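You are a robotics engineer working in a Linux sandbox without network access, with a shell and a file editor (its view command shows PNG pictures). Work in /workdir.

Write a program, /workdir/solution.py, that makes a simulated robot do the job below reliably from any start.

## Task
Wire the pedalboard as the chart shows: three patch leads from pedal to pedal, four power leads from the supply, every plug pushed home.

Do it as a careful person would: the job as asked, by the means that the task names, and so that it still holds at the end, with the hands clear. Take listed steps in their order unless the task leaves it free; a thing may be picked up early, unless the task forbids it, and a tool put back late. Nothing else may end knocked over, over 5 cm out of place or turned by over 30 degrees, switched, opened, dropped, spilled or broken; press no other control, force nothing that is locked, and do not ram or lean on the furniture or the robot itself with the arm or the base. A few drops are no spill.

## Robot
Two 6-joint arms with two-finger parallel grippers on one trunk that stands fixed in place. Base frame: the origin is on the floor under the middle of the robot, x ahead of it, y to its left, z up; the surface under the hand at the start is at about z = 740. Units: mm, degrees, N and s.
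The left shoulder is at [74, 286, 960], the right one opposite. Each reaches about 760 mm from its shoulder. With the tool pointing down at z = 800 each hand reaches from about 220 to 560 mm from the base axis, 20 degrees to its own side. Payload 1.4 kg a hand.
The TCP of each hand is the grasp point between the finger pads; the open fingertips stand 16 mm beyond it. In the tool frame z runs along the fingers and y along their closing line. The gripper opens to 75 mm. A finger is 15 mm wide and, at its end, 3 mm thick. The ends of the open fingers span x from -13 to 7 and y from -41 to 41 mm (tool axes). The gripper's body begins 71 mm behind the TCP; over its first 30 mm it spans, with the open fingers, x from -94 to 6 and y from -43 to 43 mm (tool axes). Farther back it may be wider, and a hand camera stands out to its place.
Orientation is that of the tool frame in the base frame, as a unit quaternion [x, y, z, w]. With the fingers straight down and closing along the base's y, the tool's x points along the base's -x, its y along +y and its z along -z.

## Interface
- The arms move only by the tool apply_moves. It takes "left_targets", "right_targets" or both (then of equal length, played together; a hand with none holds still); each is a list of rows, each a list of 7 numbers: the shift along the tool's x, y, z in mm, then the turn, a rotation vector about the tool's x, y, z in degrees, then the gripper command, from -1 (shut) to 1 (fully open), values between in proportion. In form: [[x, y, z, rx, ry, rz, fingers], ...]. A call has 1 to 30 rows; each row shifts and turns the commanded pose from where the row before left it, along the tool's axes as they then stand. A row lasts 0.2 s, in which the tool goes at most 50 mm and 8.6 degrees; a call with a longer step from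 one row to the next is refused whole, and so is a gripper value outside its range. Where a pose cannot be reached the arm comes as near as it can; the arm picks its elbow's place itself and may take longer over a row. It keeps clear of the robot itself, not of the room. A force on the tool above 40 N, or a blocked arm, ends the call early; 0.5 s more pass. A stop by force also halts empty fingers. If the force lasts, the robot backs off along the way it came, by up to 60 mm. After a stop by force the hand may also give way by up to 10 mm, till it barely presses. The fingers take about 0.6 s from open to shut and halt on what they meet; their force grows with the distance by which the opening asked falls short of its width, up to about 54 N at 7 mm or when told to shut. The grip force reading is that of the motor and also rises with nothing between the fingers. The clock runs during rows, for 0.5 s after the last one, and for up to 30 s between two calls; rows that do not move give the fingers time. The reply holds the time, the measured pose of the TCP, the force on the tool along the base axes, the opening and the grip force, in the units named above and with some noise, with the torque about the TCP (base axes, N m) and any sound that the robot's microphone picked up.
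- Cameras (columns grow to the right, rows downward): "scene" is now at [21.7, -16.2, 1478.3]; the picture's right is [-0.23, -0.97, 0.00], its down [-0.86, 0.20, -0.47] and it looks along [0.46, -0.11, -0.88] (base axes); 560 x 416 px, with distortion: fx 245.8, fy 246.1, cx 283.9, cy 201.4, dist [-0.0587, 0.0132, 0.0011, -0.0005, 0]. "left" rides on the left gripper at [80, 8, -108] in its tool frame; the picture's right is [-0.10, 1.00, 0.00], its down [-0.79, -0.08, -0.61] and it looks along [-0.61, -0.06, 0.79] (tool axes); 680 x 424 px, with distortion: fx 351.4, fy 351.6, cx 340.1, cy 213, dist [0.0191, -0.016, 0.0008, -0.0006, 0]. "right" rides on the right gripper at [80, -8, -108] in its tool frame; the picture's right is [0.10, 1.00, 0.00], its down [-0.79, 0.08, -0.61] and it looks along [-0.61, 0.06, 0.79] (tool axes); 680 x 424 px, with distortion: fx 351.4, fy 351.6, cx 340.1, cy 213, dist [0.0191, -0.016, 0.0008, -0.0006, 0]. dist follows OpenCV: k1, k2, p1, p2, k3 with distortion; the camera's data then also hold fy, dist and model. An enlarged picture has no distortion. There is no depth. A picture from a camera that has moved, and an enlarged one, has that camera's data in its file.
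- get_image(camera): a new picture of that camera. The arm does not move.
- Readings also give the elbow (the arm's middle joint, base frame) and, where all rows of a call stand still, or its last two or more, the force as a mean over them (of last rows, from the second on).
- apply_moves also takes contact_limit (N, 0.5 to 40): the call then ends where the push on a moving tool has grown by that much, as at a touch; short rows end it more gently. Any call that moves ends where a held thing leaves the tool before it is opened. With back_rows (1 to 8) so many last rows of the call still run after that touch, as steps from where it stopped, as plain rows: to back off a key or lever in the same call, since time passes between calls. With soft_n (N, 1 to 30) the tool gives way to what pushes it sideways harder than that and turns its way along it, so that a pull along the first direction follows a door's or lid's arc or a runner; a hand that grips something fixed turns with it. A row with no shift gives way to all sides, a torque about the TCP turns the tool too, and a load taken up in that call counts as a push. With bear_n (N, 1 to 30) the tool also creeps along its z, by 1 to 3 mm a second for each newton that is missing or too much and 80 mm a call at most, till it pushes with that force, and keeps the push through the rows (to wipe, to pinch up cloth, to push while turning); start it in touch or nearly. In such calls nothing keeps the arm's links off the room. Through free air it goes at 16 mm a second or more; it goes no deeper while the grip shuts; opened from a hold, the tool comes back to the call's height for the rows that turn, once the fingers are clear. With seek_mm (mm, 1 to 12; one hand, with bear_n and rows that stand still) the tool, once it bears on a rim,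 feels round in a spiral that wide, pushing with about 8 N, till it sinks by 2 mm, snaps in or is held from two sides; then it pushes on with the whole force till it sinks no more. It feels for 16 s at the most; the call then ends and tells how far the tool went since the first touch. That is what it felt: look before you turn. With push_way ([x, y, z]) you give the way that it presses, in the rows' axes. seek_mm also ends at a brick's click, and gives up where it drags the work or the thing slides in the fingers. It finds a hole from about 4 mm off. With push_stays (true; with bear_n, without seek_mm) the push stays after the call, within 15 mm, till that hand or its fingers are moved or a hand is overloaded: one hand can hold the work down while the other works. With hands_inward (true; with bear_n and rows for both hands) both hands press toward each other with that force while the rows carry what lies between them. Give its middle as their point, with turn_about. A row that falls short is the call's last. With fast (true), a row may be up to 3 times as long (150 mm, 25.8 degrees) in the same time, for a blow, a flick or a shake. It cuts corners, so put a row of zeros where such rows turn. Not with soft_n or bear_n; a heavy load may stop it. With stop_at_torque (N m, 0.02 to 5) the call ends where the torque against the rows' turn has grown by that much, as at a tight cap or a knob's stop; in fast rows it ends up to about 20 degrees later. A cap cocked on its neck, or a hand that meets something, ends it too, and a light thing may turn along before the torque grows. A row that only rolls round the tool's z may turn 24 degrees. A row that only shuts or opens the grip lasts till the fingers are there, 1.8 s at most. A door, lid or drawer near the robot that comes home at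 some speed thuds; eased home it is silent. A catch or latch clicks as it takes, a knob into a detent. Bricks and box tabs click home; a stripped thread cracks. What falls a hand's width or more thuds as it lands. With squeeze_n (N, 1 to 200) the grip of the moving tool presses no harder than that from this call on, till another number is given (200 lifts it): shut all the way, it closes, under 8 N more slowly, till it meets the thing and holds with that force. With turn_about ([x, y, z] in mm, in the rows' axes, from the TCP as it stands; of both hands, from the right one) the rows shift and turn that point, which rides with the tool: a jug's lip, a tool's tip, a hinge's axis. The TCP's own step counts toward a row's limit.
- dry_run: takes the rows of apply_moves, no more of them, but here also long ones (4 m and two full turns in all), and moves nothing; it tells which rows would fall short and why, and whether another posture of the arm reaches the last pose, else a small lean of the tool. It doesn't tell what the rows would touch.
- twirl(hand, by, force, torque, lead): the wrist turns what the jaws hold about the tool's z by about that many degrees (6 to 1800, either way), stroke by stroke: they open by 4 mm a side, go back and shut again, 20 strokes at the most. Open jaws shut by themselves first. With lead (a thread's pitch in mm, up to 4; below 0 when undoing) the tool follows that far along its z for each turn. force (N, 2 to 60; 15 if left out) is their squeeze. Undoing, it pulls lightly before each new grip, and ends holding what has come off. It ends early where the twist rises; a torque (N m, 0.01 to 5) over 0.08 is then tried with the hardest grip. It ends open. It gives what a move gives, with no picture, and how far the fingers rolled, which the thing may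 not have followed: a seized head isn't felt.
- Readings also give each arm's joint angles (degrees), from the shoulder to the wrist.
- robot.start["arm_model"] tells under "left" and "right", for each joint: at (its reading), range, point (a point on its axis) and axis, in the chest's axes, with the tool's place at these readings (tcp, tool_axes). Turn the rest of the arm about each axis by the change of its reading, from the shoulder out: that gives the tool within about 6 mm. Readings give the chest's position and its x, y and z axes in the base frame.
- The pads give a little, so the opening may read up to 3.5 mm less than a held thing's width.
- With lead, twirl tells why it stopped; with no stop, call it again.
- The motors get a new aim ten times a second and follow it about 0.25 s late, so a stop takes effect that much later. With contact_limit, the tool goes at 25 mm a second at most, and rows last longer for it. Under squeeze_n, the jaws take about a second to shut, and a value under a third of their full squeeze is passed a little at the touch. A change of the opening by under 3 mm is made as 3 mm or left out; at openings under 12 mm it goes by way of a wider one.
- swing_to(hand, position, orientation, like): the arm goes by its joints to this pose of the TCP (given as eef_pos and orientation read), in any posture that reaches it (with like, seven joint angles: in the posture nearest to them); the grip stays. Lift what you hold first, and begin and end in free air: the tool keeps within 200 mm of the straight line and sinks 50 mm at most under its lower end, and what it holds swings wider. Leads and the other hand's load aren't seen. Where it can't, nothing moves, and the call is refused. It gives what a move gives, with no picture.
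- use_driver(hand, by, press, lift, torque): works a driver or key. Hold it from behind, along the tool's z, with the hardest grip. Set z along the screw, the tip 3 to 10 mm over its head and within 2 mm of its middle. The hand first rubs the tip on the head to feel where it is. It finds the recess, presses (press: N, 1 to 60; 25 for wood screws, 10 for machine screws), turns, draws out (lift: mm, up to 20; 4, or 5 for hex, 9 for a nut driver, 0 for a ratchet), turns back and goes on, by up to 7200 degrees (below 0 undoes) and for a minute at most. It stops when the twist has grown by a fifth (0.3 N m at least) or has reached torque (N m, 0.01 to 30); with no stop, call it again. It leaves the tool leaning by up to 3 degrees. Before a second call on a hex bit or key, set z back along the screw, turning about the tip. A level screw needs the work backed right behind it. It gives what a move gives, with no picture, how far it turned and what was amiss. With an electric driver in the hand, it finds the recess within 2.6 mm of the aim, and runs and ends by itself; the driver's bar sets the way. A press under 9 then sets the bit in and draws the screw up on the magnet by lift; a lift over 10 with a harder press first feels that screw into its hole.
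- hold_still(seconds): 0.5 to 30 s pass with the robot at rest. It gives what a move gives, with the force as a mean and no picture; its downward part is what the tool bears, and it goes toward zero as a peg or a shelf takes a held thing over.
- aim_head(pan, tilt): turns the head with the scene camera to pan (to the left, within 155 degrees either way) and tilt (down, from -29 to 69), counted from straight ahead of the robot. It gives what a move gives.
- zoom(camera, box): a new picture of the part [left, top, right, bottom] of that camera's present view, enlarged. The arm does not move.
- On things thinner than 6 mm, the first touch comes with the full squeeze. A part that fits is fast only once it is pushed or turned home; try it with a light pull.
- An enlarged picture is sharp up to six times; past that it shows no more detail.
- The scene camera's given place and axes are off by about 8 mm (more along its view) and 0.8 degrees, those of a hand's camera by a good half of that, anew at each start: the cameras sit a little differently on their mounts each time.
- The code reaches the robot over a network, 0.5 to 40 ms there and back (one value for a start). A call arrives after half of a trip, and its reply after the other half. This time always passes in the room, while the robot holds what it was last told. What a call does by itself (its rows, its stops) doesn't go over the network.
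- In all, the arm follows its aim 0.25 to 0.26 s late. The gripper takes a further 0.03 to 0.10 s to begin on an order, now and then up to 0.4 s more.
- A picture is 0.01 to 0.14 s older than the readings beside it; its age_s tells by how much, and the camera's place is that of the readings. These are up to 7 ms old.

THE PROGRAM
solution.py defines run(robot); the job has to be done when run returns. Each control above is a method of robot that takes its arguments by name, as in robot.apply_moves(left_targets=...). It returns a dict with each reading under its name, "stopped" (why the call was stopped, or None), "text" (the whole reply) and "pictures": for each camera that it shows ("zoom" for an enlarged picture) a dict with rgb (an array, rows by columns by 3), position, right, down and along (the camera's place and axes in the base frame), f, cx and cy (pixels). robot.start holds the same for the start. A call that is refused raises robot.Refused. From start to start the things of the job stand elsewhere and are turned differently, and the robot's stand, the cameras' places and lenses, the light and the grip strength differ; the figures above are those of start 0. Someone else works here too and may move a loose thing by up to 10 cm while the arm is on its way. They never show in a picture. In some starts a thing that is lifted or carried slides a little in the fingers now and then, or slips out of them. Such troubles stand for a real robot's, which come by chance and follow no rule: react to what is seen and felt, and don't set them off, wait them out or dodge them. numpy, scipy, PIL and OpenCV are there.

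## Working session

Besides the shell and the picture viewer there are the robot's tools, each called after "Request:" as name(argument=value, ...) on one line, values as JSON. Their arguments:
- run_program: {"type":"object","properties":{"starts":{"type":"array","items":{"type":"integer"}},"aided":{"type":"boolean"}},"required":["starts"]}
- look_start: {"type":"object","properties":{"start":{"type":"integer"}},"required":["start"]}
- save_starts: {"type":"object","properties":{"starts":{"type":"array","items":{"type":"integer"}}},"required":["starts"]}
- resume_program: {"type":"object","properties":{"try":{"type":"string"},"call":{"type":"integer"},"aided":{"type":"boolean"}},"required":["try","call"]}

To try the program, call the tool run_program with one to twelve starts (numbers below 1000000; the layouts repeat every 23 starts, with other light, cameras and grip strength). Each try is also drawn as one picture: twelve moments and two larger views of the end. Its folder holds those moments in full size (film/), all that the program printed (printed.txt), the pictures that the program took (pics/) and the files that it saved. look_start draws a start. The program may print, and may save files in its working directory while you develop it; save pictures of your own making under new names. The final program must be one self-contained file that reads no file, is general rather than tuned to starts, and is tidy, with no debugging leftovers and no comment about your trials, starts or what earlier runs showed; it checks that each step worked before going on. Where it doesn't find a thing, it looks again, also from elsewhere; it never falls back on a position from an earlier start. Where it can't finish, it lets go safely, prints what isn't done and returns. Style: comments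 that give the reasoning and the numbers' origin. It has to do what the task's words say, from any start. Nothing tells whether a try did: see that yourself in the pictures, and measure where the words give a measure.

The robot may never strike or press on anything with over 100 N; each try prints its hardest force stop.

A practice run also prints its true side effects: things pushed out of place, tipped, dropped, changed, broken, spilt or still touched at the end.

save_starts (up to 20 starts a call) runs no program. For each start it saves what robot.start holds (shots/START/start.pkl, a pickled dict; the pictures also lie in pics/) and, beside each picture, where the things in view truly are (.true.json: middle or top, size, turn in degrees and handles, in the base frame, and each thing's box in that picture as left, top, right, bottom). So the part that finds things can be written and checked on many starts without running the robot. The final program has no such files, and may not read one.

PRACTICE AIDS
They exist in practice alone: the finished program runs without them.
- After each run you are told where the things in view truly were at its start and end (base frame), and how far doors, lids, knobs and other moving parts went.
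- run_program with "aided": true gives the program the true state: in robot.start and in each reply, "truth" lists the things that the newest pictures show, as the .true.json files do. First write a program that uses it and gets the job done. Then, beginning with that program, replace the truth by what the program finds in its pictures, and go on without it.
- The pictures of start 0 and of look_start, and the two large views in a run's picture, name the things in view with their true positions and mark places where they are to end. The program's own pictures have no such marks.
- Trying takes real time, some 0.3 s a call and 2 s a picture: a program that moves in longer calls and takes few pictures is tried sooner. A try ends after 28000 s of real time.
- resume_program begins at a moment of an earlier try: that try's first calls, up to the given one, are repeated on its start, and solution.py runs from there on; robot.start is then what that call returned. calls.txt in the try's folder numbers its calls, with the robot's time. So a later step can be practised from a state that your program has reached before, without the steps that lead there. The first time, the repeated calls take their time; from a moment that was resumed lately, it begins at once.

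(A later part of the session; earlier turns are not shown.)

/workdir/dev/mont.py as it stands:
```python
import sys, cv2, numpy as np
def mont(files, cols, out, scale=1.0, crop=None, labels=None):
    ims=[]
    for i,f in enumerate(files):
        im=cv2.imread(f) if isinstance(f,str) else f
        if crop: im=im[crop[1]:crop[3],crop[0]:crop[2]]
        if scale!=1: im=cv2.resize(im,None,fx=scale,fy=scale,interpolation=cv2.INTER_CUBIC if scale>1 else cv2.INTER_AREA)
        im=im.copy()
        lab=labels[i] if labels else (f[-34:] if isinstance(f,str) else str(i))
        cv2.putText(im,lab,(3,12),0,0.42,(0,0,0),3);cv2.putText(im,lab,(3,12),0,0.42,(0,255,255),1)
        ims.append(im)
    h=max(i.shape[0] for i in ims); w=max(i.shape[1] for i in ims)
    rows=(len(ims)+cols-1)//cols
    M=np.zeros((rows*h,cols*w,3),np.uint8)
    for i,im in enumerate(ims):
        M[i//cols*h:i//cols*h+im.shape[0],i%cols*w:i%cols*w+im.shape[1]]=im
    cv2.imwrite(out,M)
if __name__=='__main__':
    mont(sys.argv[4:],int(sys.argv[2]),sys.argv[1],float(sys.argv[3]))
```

Request:
run_program(starts=[0])

```text
start 0: the program ran to its end; ended at 16 s after 22 calls; force stops 0; side effects: none; picture: runs/004_start0/film.png
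truly, at the start (base frame, mm): orange patch lead middle [298.0, 83.0, 743.0]; orange patch plug middle [319.0, 184.0, 746.0], turned -54.0 degrees; orange patch plug middle [281.0, -19.0, 747.0], turned 136.0 degrees; orange patch lead middle [313.0, -253.0, 743.0]; orange patch plug middle [321.0, -151.0, 746.0], turned -164.0 degrees; orange patch plug middle [305.0, -356.0, 746.0], turned -164.0 degrees; blue patch lead middle [276.0, 11.0, 743.0]; blue patch plug middle [274.0, 193.0, 746.0], turned 168.0 degrees; blue patch plug middle [278.0, -166.0, 746.0], turned -165.0 degrees; black power lead middle [356.0, 87.0, 742.0]; black power plug middle [372.0, 238.0, 745.0], turned -176.0 degrees; black power plug middle [340.0, -64.0, 745.0], turned -176.0 degrees; white power lead middle [441.0, -301.0, 742.0]; white power plug middle [442.0, -192.0, 745.0], turned -167.0 degrees; white power plug middle [440.0, -410.0, 745.0], turned -169.0 degrees; white power lead middle [459.0, 19.0, 742.0]
truly, at the end (base frame, mm): orange patch lead middle [298.0, 83.0, 743.0]; orange patch plug middle [319.0, 184.0, 746.0], turned -54.0 degrees; orange patch plug middle [281.0, -19.0, 747.0], turned 136.0 degrees; orange patch lead middle [313.0, -253.0, 743.0]; orange patch plug middle [321.0, -151.0, 746.0], turned -164.0 degrees; orange patch plug middle [305.0, -356.0, 746.0], turned -164.0 degrees; blue patch lead middle [276.0, 11.0, 743.0]; blue patch plug middle [274.0, 193.0, 746.0], turned 168.0 degrees; blue patch plug middle [278.0, -166.0, 746.0], turned -165.0 degrees; black power lead middle [356.0, 87.0, 742.0]; black power plug middle [372.0, 238.0, 745.0], turned -176.0 degrees; black power plug middle [340.0, -64.0, 745.0], turned -176.0 degrees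; white power lead middle [441.0, -301.0, 742.0]; white power plug middle [442.0, -192.0, 745.0], turned -167.0 degrees; white power plug middle [440.0, -410.0, 745.0], turned -169.0 degrees; white power lead middle [459.0, 19.0, 742.0]
 angles: [-23.7, -4.1, 0.0, 108.7, 75.6, 90.2, -23.3]
left_elbow: [61.1, 301.2, 1222.9]
right_eef_pos: [305.2, -250.1, 981.3]
right_orientation: [0.0, 1.0, 0.003, 0.002]
right_force: [0.1, -1.3, -0.3]
right_ft_torque: [0.0, -0.02, -0.01]
right_gripper_width: 75.0
right_gripper_force: 0.0
right_joint angles: [9.7, 4.4, 0.0, 99.7, 75.7, 89.8, 9.7]
right_elbow: [100.1, -292.9, 1223.0]
left joints allow a turn about the tool's z of: [100.0, -150.0]
chest position: [-0.2, 0.2, 959.8]
chest axes: [[1.0, 0.0, 0.0], [0.0, 1.0, 0.0], [0.0, 0.0, 1.0]]
head pan, tilt: [-13.4, 61.8]
dict_keys(['stopped', 'text', 't', 'left_eef_pos', 'left_orientation', 'left_force', 'left_ft_torque', 'left_gripper_width', 'left_gripper_force', 'left_joint angles', 'left_elbow', 'right_eef_pos', 'right_orientation', 'right_force', 'right_ft_torque', 'right_gripper_width', 'right_gripper_force', 'right_joint angles', 'right_elbow', "left joints allow a turn about the tool's z of", 'chest position', 'chest axes', 'head pan, tilt', 'pictures'])
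go right [250, -400, 980] err [ 1.  -2.7  2. ] [-0.46 -0.23 -0.11] [-0.1, 1.0, -0.1] [-23.4, -3.7, 0.0, 107.7, 75.7, 90.3, -23.3] [] 3.7 0.74
taken
3.25 times; it has an f, cx and cy of its own
{'position': array([  21.7,  -16.2, 1478.3]), 'right': array([-0.2322, -0.9727,  0.    ]), 'down': array([-0.8571,  0.2046, -0.4728]), 'along': array([ 0.4599, -0.1098, -0.8811]), 'f': 798.5, 'cx': 437.3, 'cy': 597.4, 'age_s': 0.05, 'rgb': (414, 560, 3)}
[250.7, -402.9, 982.0] 4.6
[250.7, -402.9, 982.0] 5.3
[250.7, -402.9, 982.0] 6.0
go right [400, -100, 900] err [-1.6 -1.4  1.9] [ 0.69 -0.34 -0.11] [-3.9, -2.2, -0.2] [27.3, 36.8, 0.0, 73.6, 69.1, 89.5, 27.4] [] 8.4 1.37
go right [440, -100, 830] err [-4.1  1.9  1.1] [ 0.46  0.23 -0.11] [-2.6, -1.3, 0.3] [25.5, 49.6, 0.0, 67.9, 62.6, 89.5, 25.6] [] 9.6 0.71
{'position': array([ 357.1, -105.9,  939.9]), 'right': array([-0.0957,  0.9954,  0.0094]), 'down': array([0.7888, 0.0701, 0.6107]), 'along': array([ 0.6073,  0.0659, -0.7918]), 'f': 703.2, 'cx': 339.8, 'cy': 225.7, 'age_s': 0.05, 'rgb': (423, 680, 3)}
go right [330, -190, 800] err [-1.4  5.  -4.4] [0.23 0.34 0.  ] [2.9, 2.1, -0.2] [20.0, 26.8, 0.0, 116.4, 37.1, 89.6, 20.0] [] 11.0 0.82
go right [330, -190, 800] err [-2.5  3.3 -4.5] [0.   0.34 0.  ] [1.2, 1.0, 0.4] [20.0, 26.6, 0.0, 116.7, 37.0, 89.9, 20.0] [] 12.2 0.62
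go right [330, -190, 800] err [-2.6  3.1 -4.3] [0.   0.34 0.  ] [-0.3, 0.3, -1.3] [19.9, 26.6, 0.0, 116.7, 37.1, 89.9, 19.9] [] 14.7 0.61
```

```bash
cd /workdir; ls -R runs/004_start0; cat runs/004_start0/calls.txt | cut -c1-200; head -12 runs/004_start0/printed.txt; cd runs/004_start0/pics; python3 /workdir/dev/mont.py /workdir/dev/m1.png 3 1 $(ls *.png | grep -v 000_)
```

```text
runs/004_start0:
calls.txt
film
film.png
pics
printed.txt
solution.py

runs/004_start0/film:
00_0s.png
01_0s.png
02_4s.png
03_4s.png
04_4s.png
05_10s.png
06_10s.png
07_15s.png
08_15s.png
09_15s.png
10_16s.png
11_16s.png

runs/004_start0/pics:
000_left.json
000_left.png
000_right.json
000_right.png
000_scene.json
000_scene.png
003_scene.json
003_scene.png
004_zoom.json
004_zoom.png
005_zoom.json
005_zoom.png
010_right.json
010_right.png
013_right.json
013_right.png
014_zoom.json
014_zoom.png
016_right.json
016_right.png
017_zoom.json
017_zoom.png
020_right.json
020_right.png
024_right.json
024_right.png
1 2.4 s apply_moves
2 3.7 s apply_moves
3 3.7 s get_image
4 3.8 s zoom
5 3.8 s zoom
6 4.6 s apply_moves
7 5.3 s apply_moves
8 6.0 s apply_moves
9 8.4 s apply_moves
10 8.4 s get_image
11 9.6 s apply_moves
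12 9.6 s get_image
13 9.6 s zoom
14 11.0 s apply_moves
15 11.0 s get_image
16 11.1 s zoom
17 12.2 s apply_moves
18 13.8 s hold_still
19 13.8 s get_image
20 14.7 s apply_moves
21 16.3 s hold_still
22 16.3 s get_image
/workdir/runs/004_start0 ['Refused', '__class__', '__delattr__', '__dict__', '__dir__', '__doc__', '__eq__', '__firstlineno__', '__format__', '__ge__', '__getattr__', '__getattribute__', '__getstate__', '__gt__', '__hash__', '__init__', '__init_subclass__', '__le__', '__lt__', '__module__', '__ne__', '__new__', '__reduce__', '__reduce_ex__', '__repr__', '__setattr__', '__sizeof__', '__static_attributes__', '__str__', '__subclasshook__', '__weakref__', '_answer', '_n', 'start']
go left [250, 400, 980] err [-3.   1.7 -0.6] [0.11 0.34 0.34] [-1.5, -1.2, -1.4] [-23.7, -4.1, 0.0, 108.7, 75.6, 90.2, -23.3] [] 2.4 1.29
t: 2.4
left_eef_pos: [247.0, 401.7, 979.4]
left_orientation: [-0.003, 1.0, 0.001, -0.003]
left_force: [-1.5, -1.2, -1.4]
left_ft_torque: [0.02, -0.03, 0.01]
left_gripper_width: 75.0
left_gripper_force: 0.0
left_joint angles: [-23.7, -4.1, 0.0, 108.7, 75.6, 90.2, -23.3]
left_elbow: [61.1, 301.2, 1222.9]
right_eef_pos: [305.2, -250.1, 981.3]
```

View /workdir/dev/m1.png

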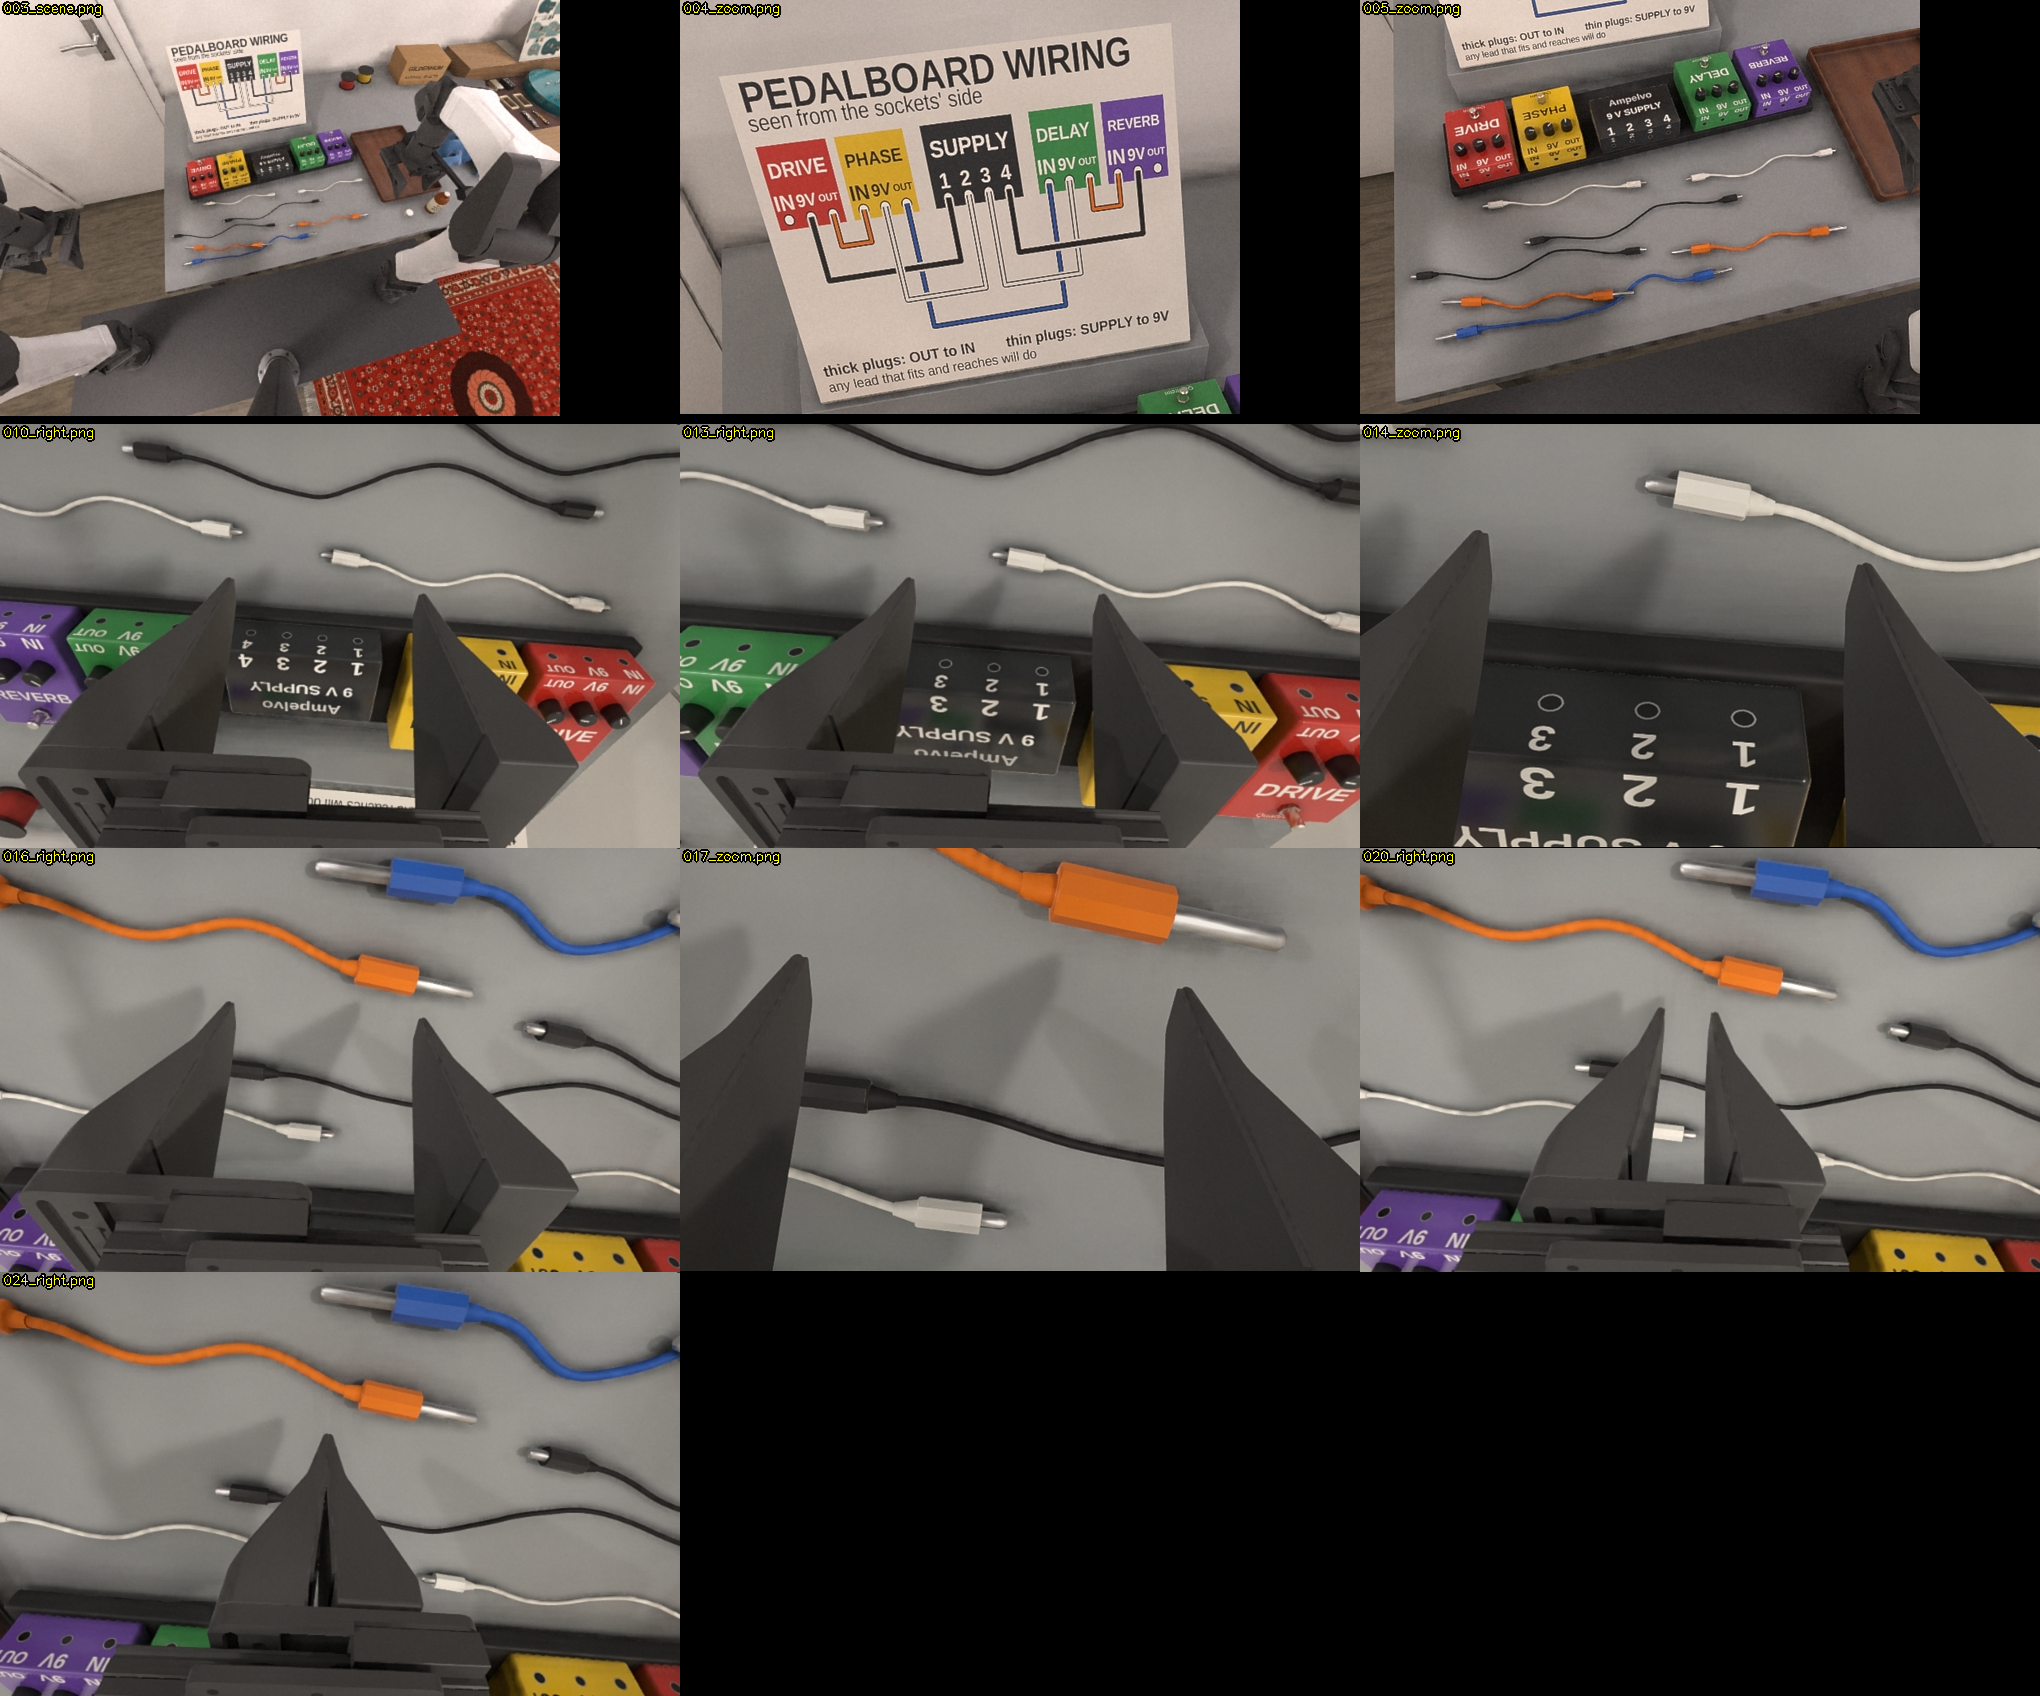

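View /workdir/runs/004_start0/film.png

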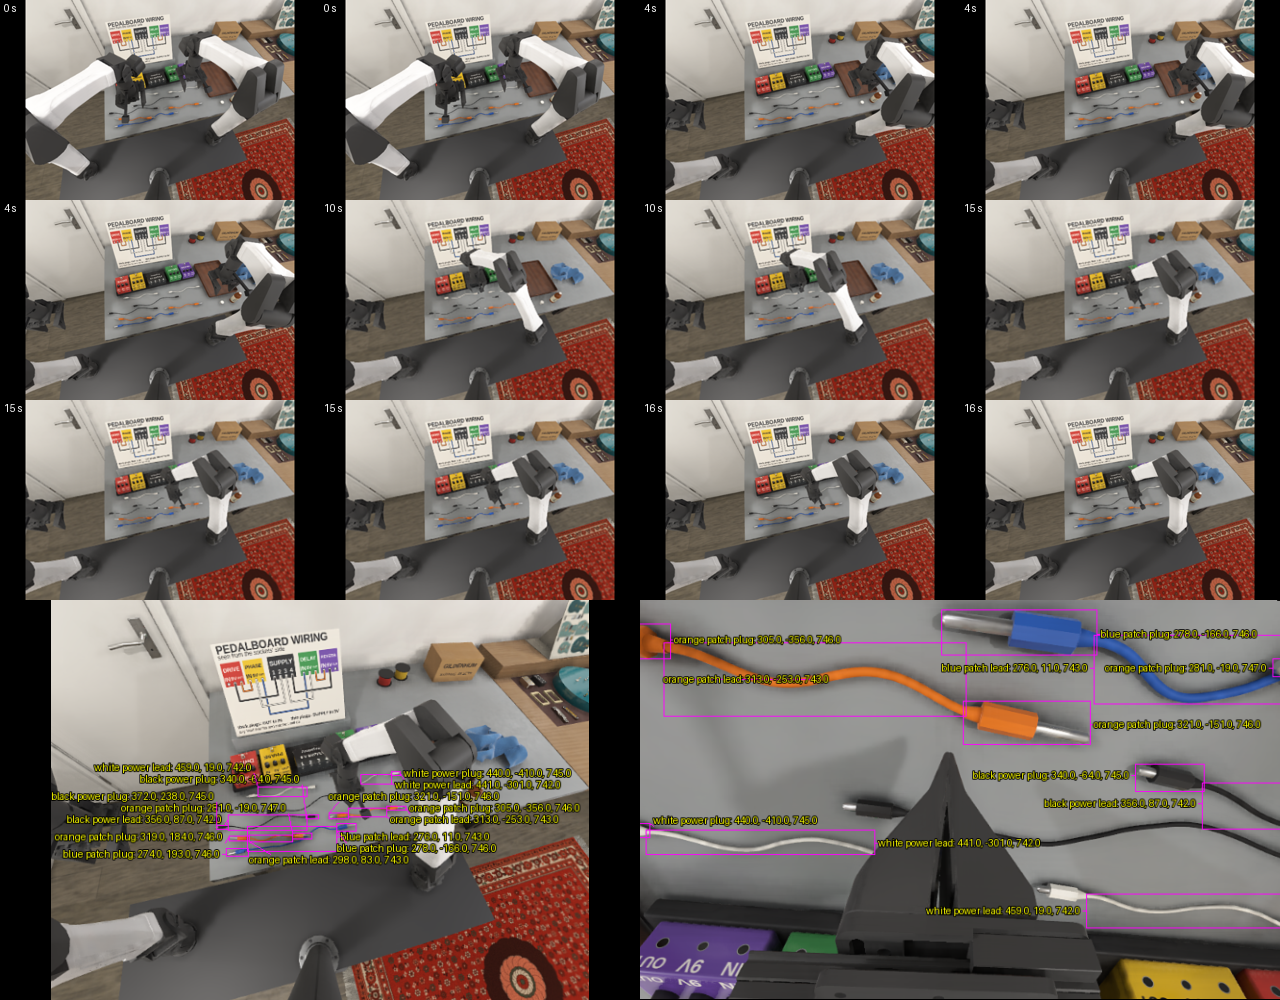

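```bash
cd /workdir; cat > dev/kin.py <<'E'
import numpy as np
from scipy.spatial.transform import Rotation as Rot
def rotm(v):
    v=np.asarray(v,float); a=np.linalg.norm(v)
    if a<1e-12: return np.eye(3)
    k=v/a; K=np.array([[0,-k[2],k[1]],[k[2],0,-k[0]],[-k[1],k[0],0]])
    return np.eye(3)+np.sin(a)*K+(1-np.cos(a))*K@K
def rotv(R): return Rot.from_matrix(R).as_rotvec()
DOWN=np.diag([-1.,1,-1])
def ori(yaw,tilt,roll=0):
    return rotm([0,0,np.radians(yaw)])@rotm([np.radians(roll),0,0])@rotm([0,-np.radians(tilt),0])@DOWN
J=[0,1,3,4,5,6]
class Kin:
    def __init__(s,start,h):
        m=start['arm_model'][h]; C=np.array(start['chest axes']).T; c=np.array(start['chest position'])
        C=np.eye(3)
        s.at=np.array(m['at'])[J]; s.rng=np.array(m['range'])[J]
        s.pt=np.array(m['point'])[J]@C.T+c; s.ax=np.array(m['axis'])[J]@C.T; s.ax/=np.linalg.norm(s.ax,axis=1)[:,None]
        s.tcp=C@np.array(m['tcp'])+c; s.R=Rot.from_matrix(C@np.array(m['tool_axes']).T).as_matrix()
    def fk(s,q,full=False):
        R=np.eye(3); t=np.zeros(3); P=[];A=[]
        for i in range(6):
            P.append(R@s.pt[i]+t); A.append(R@s.ax[i])
            Q=rotm(s.ax[i]*np.radians(q[i]-s.at[i]))
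            t=t+R@(s.pt[i]-Q@s.pt[i]); R=R@Q
        p=R@s.tcp+t
        if full: return p,R@s.R,np.array(P),np.array(A)
        return p,R@s.R
    def jac(s,q):
        p,R,P,A=s.fk(q,True)
        return p,R,np.vstack([np.cross(A,p-P).T,A.T])
    def ik(s,p,R,q0):
        q=np.array(q0,float)
        for it in range(60):
            a,B,Jm=s.jac(q)
            e=np.r_[p-a,200*rotv(R@B.T)]
            if np.linalg.norm(e)<0.05: break
            Jm=Jm*np.array([1,1,1,200,200,200])[:,None]
            d=np.degrees(np.linalg.solve(Jm.T@Jm+25*np.eye(6),Jm.T@e))
            d*=min(1,20/np.abs(d).max())
            q=q+d; q[:3]=np.clip(q[:3],s.rng[:3,0],s.rng[:3,1])
        return q,np.linalg.norm(e)
    def margin(s,q): return np.minimum(q-s.rng[:,0],s.rng[:,1]-q).min()
E
python3 - <<'E'
import sys,pickle; sys.path.insert(0,'/workdir/dev')
from kin import *
s=pickle.load(open('/workdir/shots/0/start.pkl','rb'))
k=Kin(s,'left')
print(k.fk(np.array([-23.7, -4.1, 108.7, 75.6, 90.2, -23.3]))[0], [247.0, 401.7, 979.4])
for tilt in (25,):
  for z in (750,):
    print('tilt',tilt,'z',z,'left arm yaw ranges')
    for x in (200,280,360,440,520,600):
        line=''
        for y in (450,350,250,150,50,-50,-150,-250):
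            az=np.degrees(np.arctan2(y-300,x-60))
            ok=[]
            for d in range(-130,131,10):
                q,e=k.ik(np.array([x,y,z]),ori(az+d,tilt),[-az,30,100,40,90,-d])
                if e<0.5 and k.margin(q)>3 and q[2]>15: ok.append(az+d)
            line+=('%5d..%4d%s'%(min(ok),max(ok),' ' if len(ok)==round((max(ok)-min(ok))/10)+1 else '*') if ok else '     -      ')
        print(x,line)
for i in range(0,23,3):
    s=pickle.load(open(f'/workdir/shots/{i}/start.pkl','rb'))
    print(i,s['chest position'],s['arm_model']['left']['point'][0],[(c,p['rgb'].shape[:2],p['f'],p['position'].tolist() if c=='scene' else (Rot.from_quat(s[c+'_orientation']).inv().apply(p['position']-s[c+'_eef_pos'])).round(1).tolist()) for c,p in s['pictures'].items()])
E
```

```text
[246.76416686 401.88588294 979.35099676] [247.0, 401.7, 979.4]
tilt 25 z 750 left arm yaw ranges
200   -43.. 136   -70.. 109* -109..  70* -136..  43  -150..  29  -158..  21  -162..  17  -125.. -25 
280   -55.. 124   -77.. 102  -102..  77  -124..  55  -138..  41  -147..  32  -153..  26   -88.. -48 
360   -63.. 116   -80..  99   -99..  80  -116..  63  -129..  50  -139..  40  -136..  23      -      
440   -68.. 111   -82..  97   -97..  82  -111..  68  -123..  56  -132..  47   -69.. -29      -      
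520   -71.. 108   -83..  96   -96..  83  -108..  71  -118..  61   -77..   2      -           -      
600   -44..  75   -74..  85   -85..  74   -75..  44   -34.. -14      -           -           -      
0 [-0.2, 0.2, 959.8] [60.0, 300.0, -40.9] [('scene', (416, 560), 245.8, [21.7, -16.2, 1478.3]), ('right', (424, 680), 351.4, [79.2, -7.1, -108.2]), ('left', (424, 680), 351.4, [80.6, 7.7, -107.5])]
3 [0.1, -0.1, 959.8] [60.0, 300.0, -40.9] [('scene', (416, 560), 280.5, [20.3, 12.1, 1476.5]), ('right', (424, 680), 351.4, [79.5, -8.7, -108.3]), ('left', (424, 680), 351.4, [79.3, 8.5, -107.4])]
6 [0.1, -0.1, 960.1] [60.0, 300.0, -40.9] [('scene', (416, 560), 285.2, [23.7, 1.9, 1478.5]), ('right', (424, 680), 351.4, [79.0, -7.0, -108.5]), ('left', (424, 680), 351.4, [80.9, 7.4, -107.5])]
9 [-0.1, 0.0, 960.0] [60.0, 300.0, -40.9] [('scene', (416, 560), 261.0, [23.8, 16.7, 1480.3]), ('right', (424, 680), 351.4, [79.6, -8.6, -108.2]), ('left', (424, 680), 351.4, [79.3, 8.6, -107.6])]
12 [0.1, 0.1, 960.0] [60.0, 300.0, -40.9] [('scene', (416, 560), 250.3, [9.5, 27.8, 1472.1]), ('right', (424, 680), 351.4, [79.9, -8.8, -108.2]), ('left', (424, 680), 351.4, [79.4, 8.1, -107.7])]
15 [0.0, 0.0, 960.1] [60.0, 300.0, -40.9] [('scene', (416, 560), 242.2, [26.5, -0.7, 1481.1]), ('right', (424, 680), 351.4, [80.4, -6.9, -108.3]), ('left', (424, 680), 351.4, [79.9, 7.2, -107.8])]
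18 [0.2, -0.1, 959.9] [60.0, 300.0, -40.9] [('scene', (416, 560), 236.0, [23.9, 2.6, 1478.7]), ('right', (424, 680), 351.4, [79.8, -9.2, -108.3]), ('left', (424, 680), 351.4, [79.4, 8.4, -107.4])]
21 [-0.1, -0.0, 960.0] [60.0, 300.0, -40.9] [('scene', (416, 560), 253.6, [28.9, -1.0, 1483.4]), ('right', (424, 680), 351.4, [80.6, -7.2, -108.3]), ('left', (424, 680), 351.4, [79.6, 6.9, -107.4])]
```

```bash
cd /workdir; cat > dev/lib.py <<'E'
import numpy as np, cv2, pickle, time, os
from kin import *
def pose(r,h): return np.array(r[h+'_eef_pos'],float), Rot.from_quat(r[h+'_orientation']).as_matrix()
def rows_to(p0,R0,p1,R1,g,step=40,astep=8):
    rv=rotv(R0.T@R1)
    n=int(max(1,np.ceil(np.linalg.norm(p1-p0)/step),np.ceil(np.degrees(np.linalg.norm(rv))/astep)))
    rows=[];R=R0
    for i in range(n):
        rows.append([*(R.T@((p1-p0)/n)),*np.degrees(rv/n),g]); R=R@rotm(rv/n)
    return [[float(x) for x in r] for r in rows]
class Bot:
    def __init__(s,robot):
        s.robot=robot; s.r=robot.start
        s.cmd={h:pose(s.r,h) for h in('left','right')}; s.g={'left':1,'right':1}
        s.log=[]; s.log.append(('start',robot.start))
    def go(s,h,p,R=None,g=None,step=40,still=0,quiet=False,**k):
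        p=np.array(p,float)
        if R is None: R=s.cmd[h][1]
        if g is not None: s.g[h]=g
        rows=rows_to(*s.cmd[h],p,R,s.g[h],step)+[[0,0,0,0,0,0,s.g[h]]]*still
        while rows:
            r=s.r=s.robot.apply_moves(**{h+'_targets':rows[:30]},**k); rows=rows[30:]
            if r['stopped']: break
        s.cmd[h]=(p,R)
        q,Q=pose(r,h)
        if not quiet: print('go',h,p.round(1),'err',(q-p).round(1),np.degrees(rotv(Q@R.T)).round(1),'F',r[h+'_force'],'w',r[h+'_gripper_width'],r[h+'_gripper_force'],'q',r[h+'_joint angles'],r['t'],r['stopped'] or '')
        if r['stopped']: print(r['text'].split('\nt:')[0] if '\nt:' in r['text'] else r['text'])
        return r
    def pic(s,cam,box=None,tag=''):
        r=s.robot.get_image(camera=cam) if box is None else s.robot.zoom(camera=cam,box=[float(b) for b in box])
        s.log.append((tag or cam,dict(r,cam=cam,reading=s.r)))
        return r
    def save(s): pickle.dump(s.log,open('log.pkl','wb'))
E
cat > solution.py <<'E'
import sys; sys.path.insert(0,'/workdir/dev')
from lib import *
def run(robot):
    b=Bot(robot)
    print(robot.start.keys(), str(robot.start.get('truth'))[:600])
    b.go('left',[250,400,980]); b.go('right',[250,-400,980])
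    r=b.pic('scene'); print(r.keys(), r['text'])
    for box in ([175,135,268,205],[230,128,323,198],[275,118,368,188]): b.pic('scene',box)
    for h,s in(('right',-1),('left',1)):
        for p,yaw,tilt in (([480,-180,950],0,10),([500,-150,900],0,35),([500,-120,860],0,25),([480,-100,810],0,30),([480,-20,860],25,25),([450,-20,900],-25,25),([400,-200,900],0,0)):
            p=np.array(p,float)
            if h=='left': p[1]=-p[1]-60; yaw=-yaw
            b.go(h,p,ori(yaw,tilt),g=1 if tilt!=25 else -0.7,still=2); b.pic(h)
        b.go(h,[250,400*s,980],ori(0,0),g=1)
    # the right gripper from the side
    b.go('right',[400,-100,860],ori(0,25),g=-0.7)
    b.go('left',[400,110,880],ori(-90,35),g=1)
    b.pic('left'); b.pic('scene')
    b.go('left',[400,60,860],ori(-90,50),g=1)
    b.pic('left')
    b.go('right',[400,-100,860],ori(90,25),g=-0.7)
    b.pic('left')
    b.save()
E
```

```text
(no output)
```

Request:
run_program(starts=[0], aided=true)

```text
start 0: the program ran to its end; ended at 44 s after 44 calls; force stops 0; side effects: none; picture: runs/005_start0/film.png
truly, at the start (base frame, mm): orange patch lead middle [298.0, 83.0, 743.0]; orange patch plug middle [319.0, 184.0, 746.0], turned -54.0 degrees; orange patch plug middle [281.0, -19.0, 747.0], turned 136.0 degrees; orange patch lead middle [313.0, -253.0, 743.0]; orange patch plug middle [321.0, -151.0, 746.0], turned -164.0 degrees; orange patch plug middle [305.0, -356.0, 746.0], turned -164.0 degrees; blue patch lead middle [276.0, 11.0, 743.0]; blue patch plug middle [274.0, 193.0, 746.0], turned 168.0 degrees; blue patch plug middle [278.0, -166.0, 746.0], turned -165.0 degrees; black power lead middle [356.0, 87.0, 742.0]; black power plug middle [372.0, 238.0, 745.0],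 turned -176.0 degrees; black power plug middle [340.0, -64.0, 745.0], turned -176.0 degrees; white power lead middle [441.0, -301.0, 742.0]; white power plug middle [442.0, -192.0, 745.0], turned -167.0 degrees; white power plug middle [440.0, -410.0, 745.0], turned -169.0 degrees; white power lead middle [459.0, 19.0, 742.0]
truly, at the end (base frame, mm): orange patch lead middle [298.0, 83.0, 743.0]; orange patch plug middle [319.0, 184.0, 746.0], turned -54.0 degrees; orange patch plug middle [281.0, -19.0, 747.0], turned 136.0 degrees; orange patch lead middle [313.0, -253.0, 743.0]; orange patch plug middle [321.0, -151.0, 746.0], turned -164.0 degrees; orange patch plug middle [305.0, -356.0, 746.0], turned -164.0 degrees; blue patch lead middle [276.0, 11.0, 743.0]; blue patch plug middle [274.0, 193.0, 746.0], turned 168.0 degrees; blue patch plug middle [278.0, -166.0, 746.0], turned -165.0 degrees; black power lead middle [356.0, 87.0, 742.0]; black power plug middle [372.0, 238.0, 745.0], turned -176.0 degrees; black power plug middle [340.0, -64.0, 745.0], turned -176.0 degrees; white power lead middle [441.0, -301.0, 742.0]; white power plug middle [442.0, -192.0, 745.0], turned -167.0 degrees; white power plug middle [440.0, -410.0, 745.0], turned -169.0 degrees; white power lead middle [459.0, 19.0, 742.0]
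, 85.1, 35.4, 100.3, 21.4] 9.6 
go right [ 480. -100.  810.] err [2.  1.3 1.3] [ 0.2 -0.1  0.1] F [1.2, -0.4, 0.6] w 75.0 0.0 q [28.0, 36.3, 0.0, 98.3, 18.2, 103.4, 24.8] 11.0 
go right [480. -20. 860.] err [ 0.8 -0.7  1.8] [ 0.1 -0.8 -0.7] F [-1.9, -1.6, -0.1] w 11.1 0.0 q [34.2, 41.8, 0.0, 75.4, 37.4, 94.4, 8.8] 12.8 
go right [450. -20. 900.] err [-0.7 -1.2  0.6] [ 0.  -0.1  0.3] F [-1.2, -2.2, 0.0] w 11.1 0.0 q [38.9, 42.2, 0.0, 64.6, 61.5, 112.2, 61.3] 15.2 
go right [ 400. -200.  900.] err [ 3.6  1.6 -0.5] [-0.1 -0.3 -0.1] F [1.3, 0.2, 0.8] w 75.0 0.1 q [14.8, 30.0, 0.0, 84.8, 64.9, 90.2, 14.9] 17.1 
go right [ 250. -400.  980.] err [ 1.3 -1.9 -0.9] [-0.5  0.5  0. ] F [0.4, 0.8, -2.2] w 75.0 0.1 q [-23.0, -3.1, 0.0, 108.0, 75.5, 90.6, -23.0] 19.1 
go left [480. 120. 950.] err [-1.1  4.  -0.6] [-0.1  0.4 -0.4] F [-3.1, 1.2, -1.1] w 75.0 0.0 q [22.0, 45.9, 0.0, 46.4, 78.7, 93.5, 21.4] 22.1 
go left [500.  90. 900.] err [-1.1  2.  -4.1] [0.1 0.7 0. ] F [0.9, -1.0, -0.2] w 75.0 0.1 q [28.6, 30.3, 0.0, 88.8, 30.1, 105.7, 24.3] 23.8 
go left [500.  60. 860.] err [-1.7  3.6  2.8] [ 0.2 -0.4  0. ] F [-1.9, 1.4, -0.5] w 10.9 0.0 q [30.2, 42.0, 0.0, 74.5, 41.3, 102.7, 27.7] 25.2 
go left [480.  40. 810.] err [-0.6  0.6  3.5] [-0.2 -0.1 -0.2] F [0.9, -0.7, -0.3] w 74.5 0.1 q [34.7, 41.8, 0.0, 88.0, 24.6, 106.4, 30.8] 26.6 
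go left [480. -40. 860.] err [1.2 2.6 1.8] [-0.3 -0.4  0.5] F [-2.3, 2.0, -0.9] w 11.2 0.2 q [39.6, 51.7, 0.0, 57.8, 45.8, 96.3, 13.7] 28.4 
go left [450. -40. 900.] err [-0.5  1.1  2.2] [-0.4 -0.1 -0.1] F [-2.3, 2.8, -0.7] w 11.2 0.1 q [44.1, 57.3, 0.0, 36.8, 76.0, 113.0, 67.0] 30.8 
go left [400. 140. 900.] err [-3.   2.5 -3. ] [ 0.5 -0.2  0.2] F [1.5, -0.7, 0.6] w 75.0 0.1 q [22.7, 33.1, 0.0, 80.7, 66.3, 90.6, 22.9] 32.8 
go left [250. 400. 980.] err [-2.1  2.  -1.9] [0.6 0.5 0.2] F [-0.1, -0.7, -0.8] w 75.0 0.1 q [-23.3, -3.9, 0.0, 108.8, 75.2, 90.7, -23.1] 35.0 
go right [ 400. -100.  860.] err [ 1.  -2.2  0.6] [ 0.1  0.  -0.1] F [-1.8, -3.0, -0.8] w 11.6 0.0 q [32.4, 20.7, 0.0, 108.5, 29.4, 103.0, 30.0] 37.4 
go left [400. 110. 880.] err [-3.   4.1 -1.6] [0.6 0.3 0.5] F [-1.9, 0.6, 0.0] w 75.0 0.1 q [20.8, 20.0, 0.0, 106.1, 40.2, 58.1, -64.7] 40.3 
go left [400.  60. 860.] err [2.  2.1 2.4] [ 0.3 -0.2  0.2] F [0.5, -0.3, 0.8] w 75.0 0.1 q [22.3, 23.0, 0.0, 112.3, 20.3, 45.3, -57.4] 41.4 
go right [ 400. -100.  860.] err [ 0.1 -0.2 -0.1] [-0.3 -0.5 -0.1] F [-0.1, -0.8, -0.8] w 11.6 0.0 q [26.7, 24.9, 0.0, 101.7, 41.4, 68.3, -61.0] 44.3
```

```bash
cd /workdir; head -3 runs/005_start0/printed.txt | cut -c1-900; cd runs/005_start0/pics; ls | grep png | tr '\n' ' '; python3 /workdir/dev/mont.py /workdir/dev/m1.png 3 1 $(ls *.png | grep -v 000_ | sed -n '5,11p;19,19p;21,22p;3,3p;20,20p')
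```

```text
dict_keys(['stopped', 'text', 't', 'left_eef_pos', 'left_orientation', 'left_force', 'left_ft_torque', 'left_gripper_width', 'left_gripper_force', 'left_joint angles', 'left_elbow', 'right_eef_pos', 'right_orientation', 'right_force', 'right_ft_torque', 'right_gripper_width', 'right_gripper_force', 'right_joint angles', 'right_elbow', 'chest position', 'chest axes', 'head pan, tilt', 'truth', 'pictures', 'arm_model']) [{'name': 'orange patch lead', 'centre': [298.0, 83.0, 743.0], 'corners': [[285.0, 12.0, 747.0], [285.0, 12.0, 747.0], [312.0, 154.0, 747.0], [312.0, 154.0, 747.0]], 'top_z': 747.0}, {'name': 'orange patch plug', 'centre': [319.0, 184.0, 746.0], 'size': [13.0, 13.0, 66.0], 'yaw': -54.0, 'tilt': 90, 'foot_top_z': [740.0, 753.0]}, {'name': 'orange patch plug', 'centre': [281.0, -19.0, 747.0], 'size': [13.0, 13.0, 66.0], 'yaw': 136.0, 'tilt': 91, 'foot_top_z': [740.0, 754.0]},
go left [250. 400. 980.] err [-4.7  1.9 -0.4] [0.2 0.5 0.2] F [-1.0, -1.2, -1.1] w 75.0 0.0 q [-23.5, -4.5, 0.0, 109.1, 75.5, 90.7, -23.4] 2.4 
go right [ 250. -400.  980.] err [-0.2 -2.1  1.6] [-0.7  0.1 -0.1] F [2.0, -0.9, 1.1] w 75.0 0.0 q [-23.5, -3.9, 0.0, 108.0, 75.7, 90.2, -23.4] 3.7 
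000_left.png 000_right.png 000_scene.png 003_scene.png 004_zoom.png 005_zoom.png 006_zoom.png 008_right.png 010_right.png 013_right.png 015_right.png 017_right.png 020_right.png 022_right.png 026_left.png 028_left.png 030_left.png 032_left.png 035_left.png 037_left.png 039_left.png 045_left.png 046_scene.png 048_left.png 050_left.png 
```

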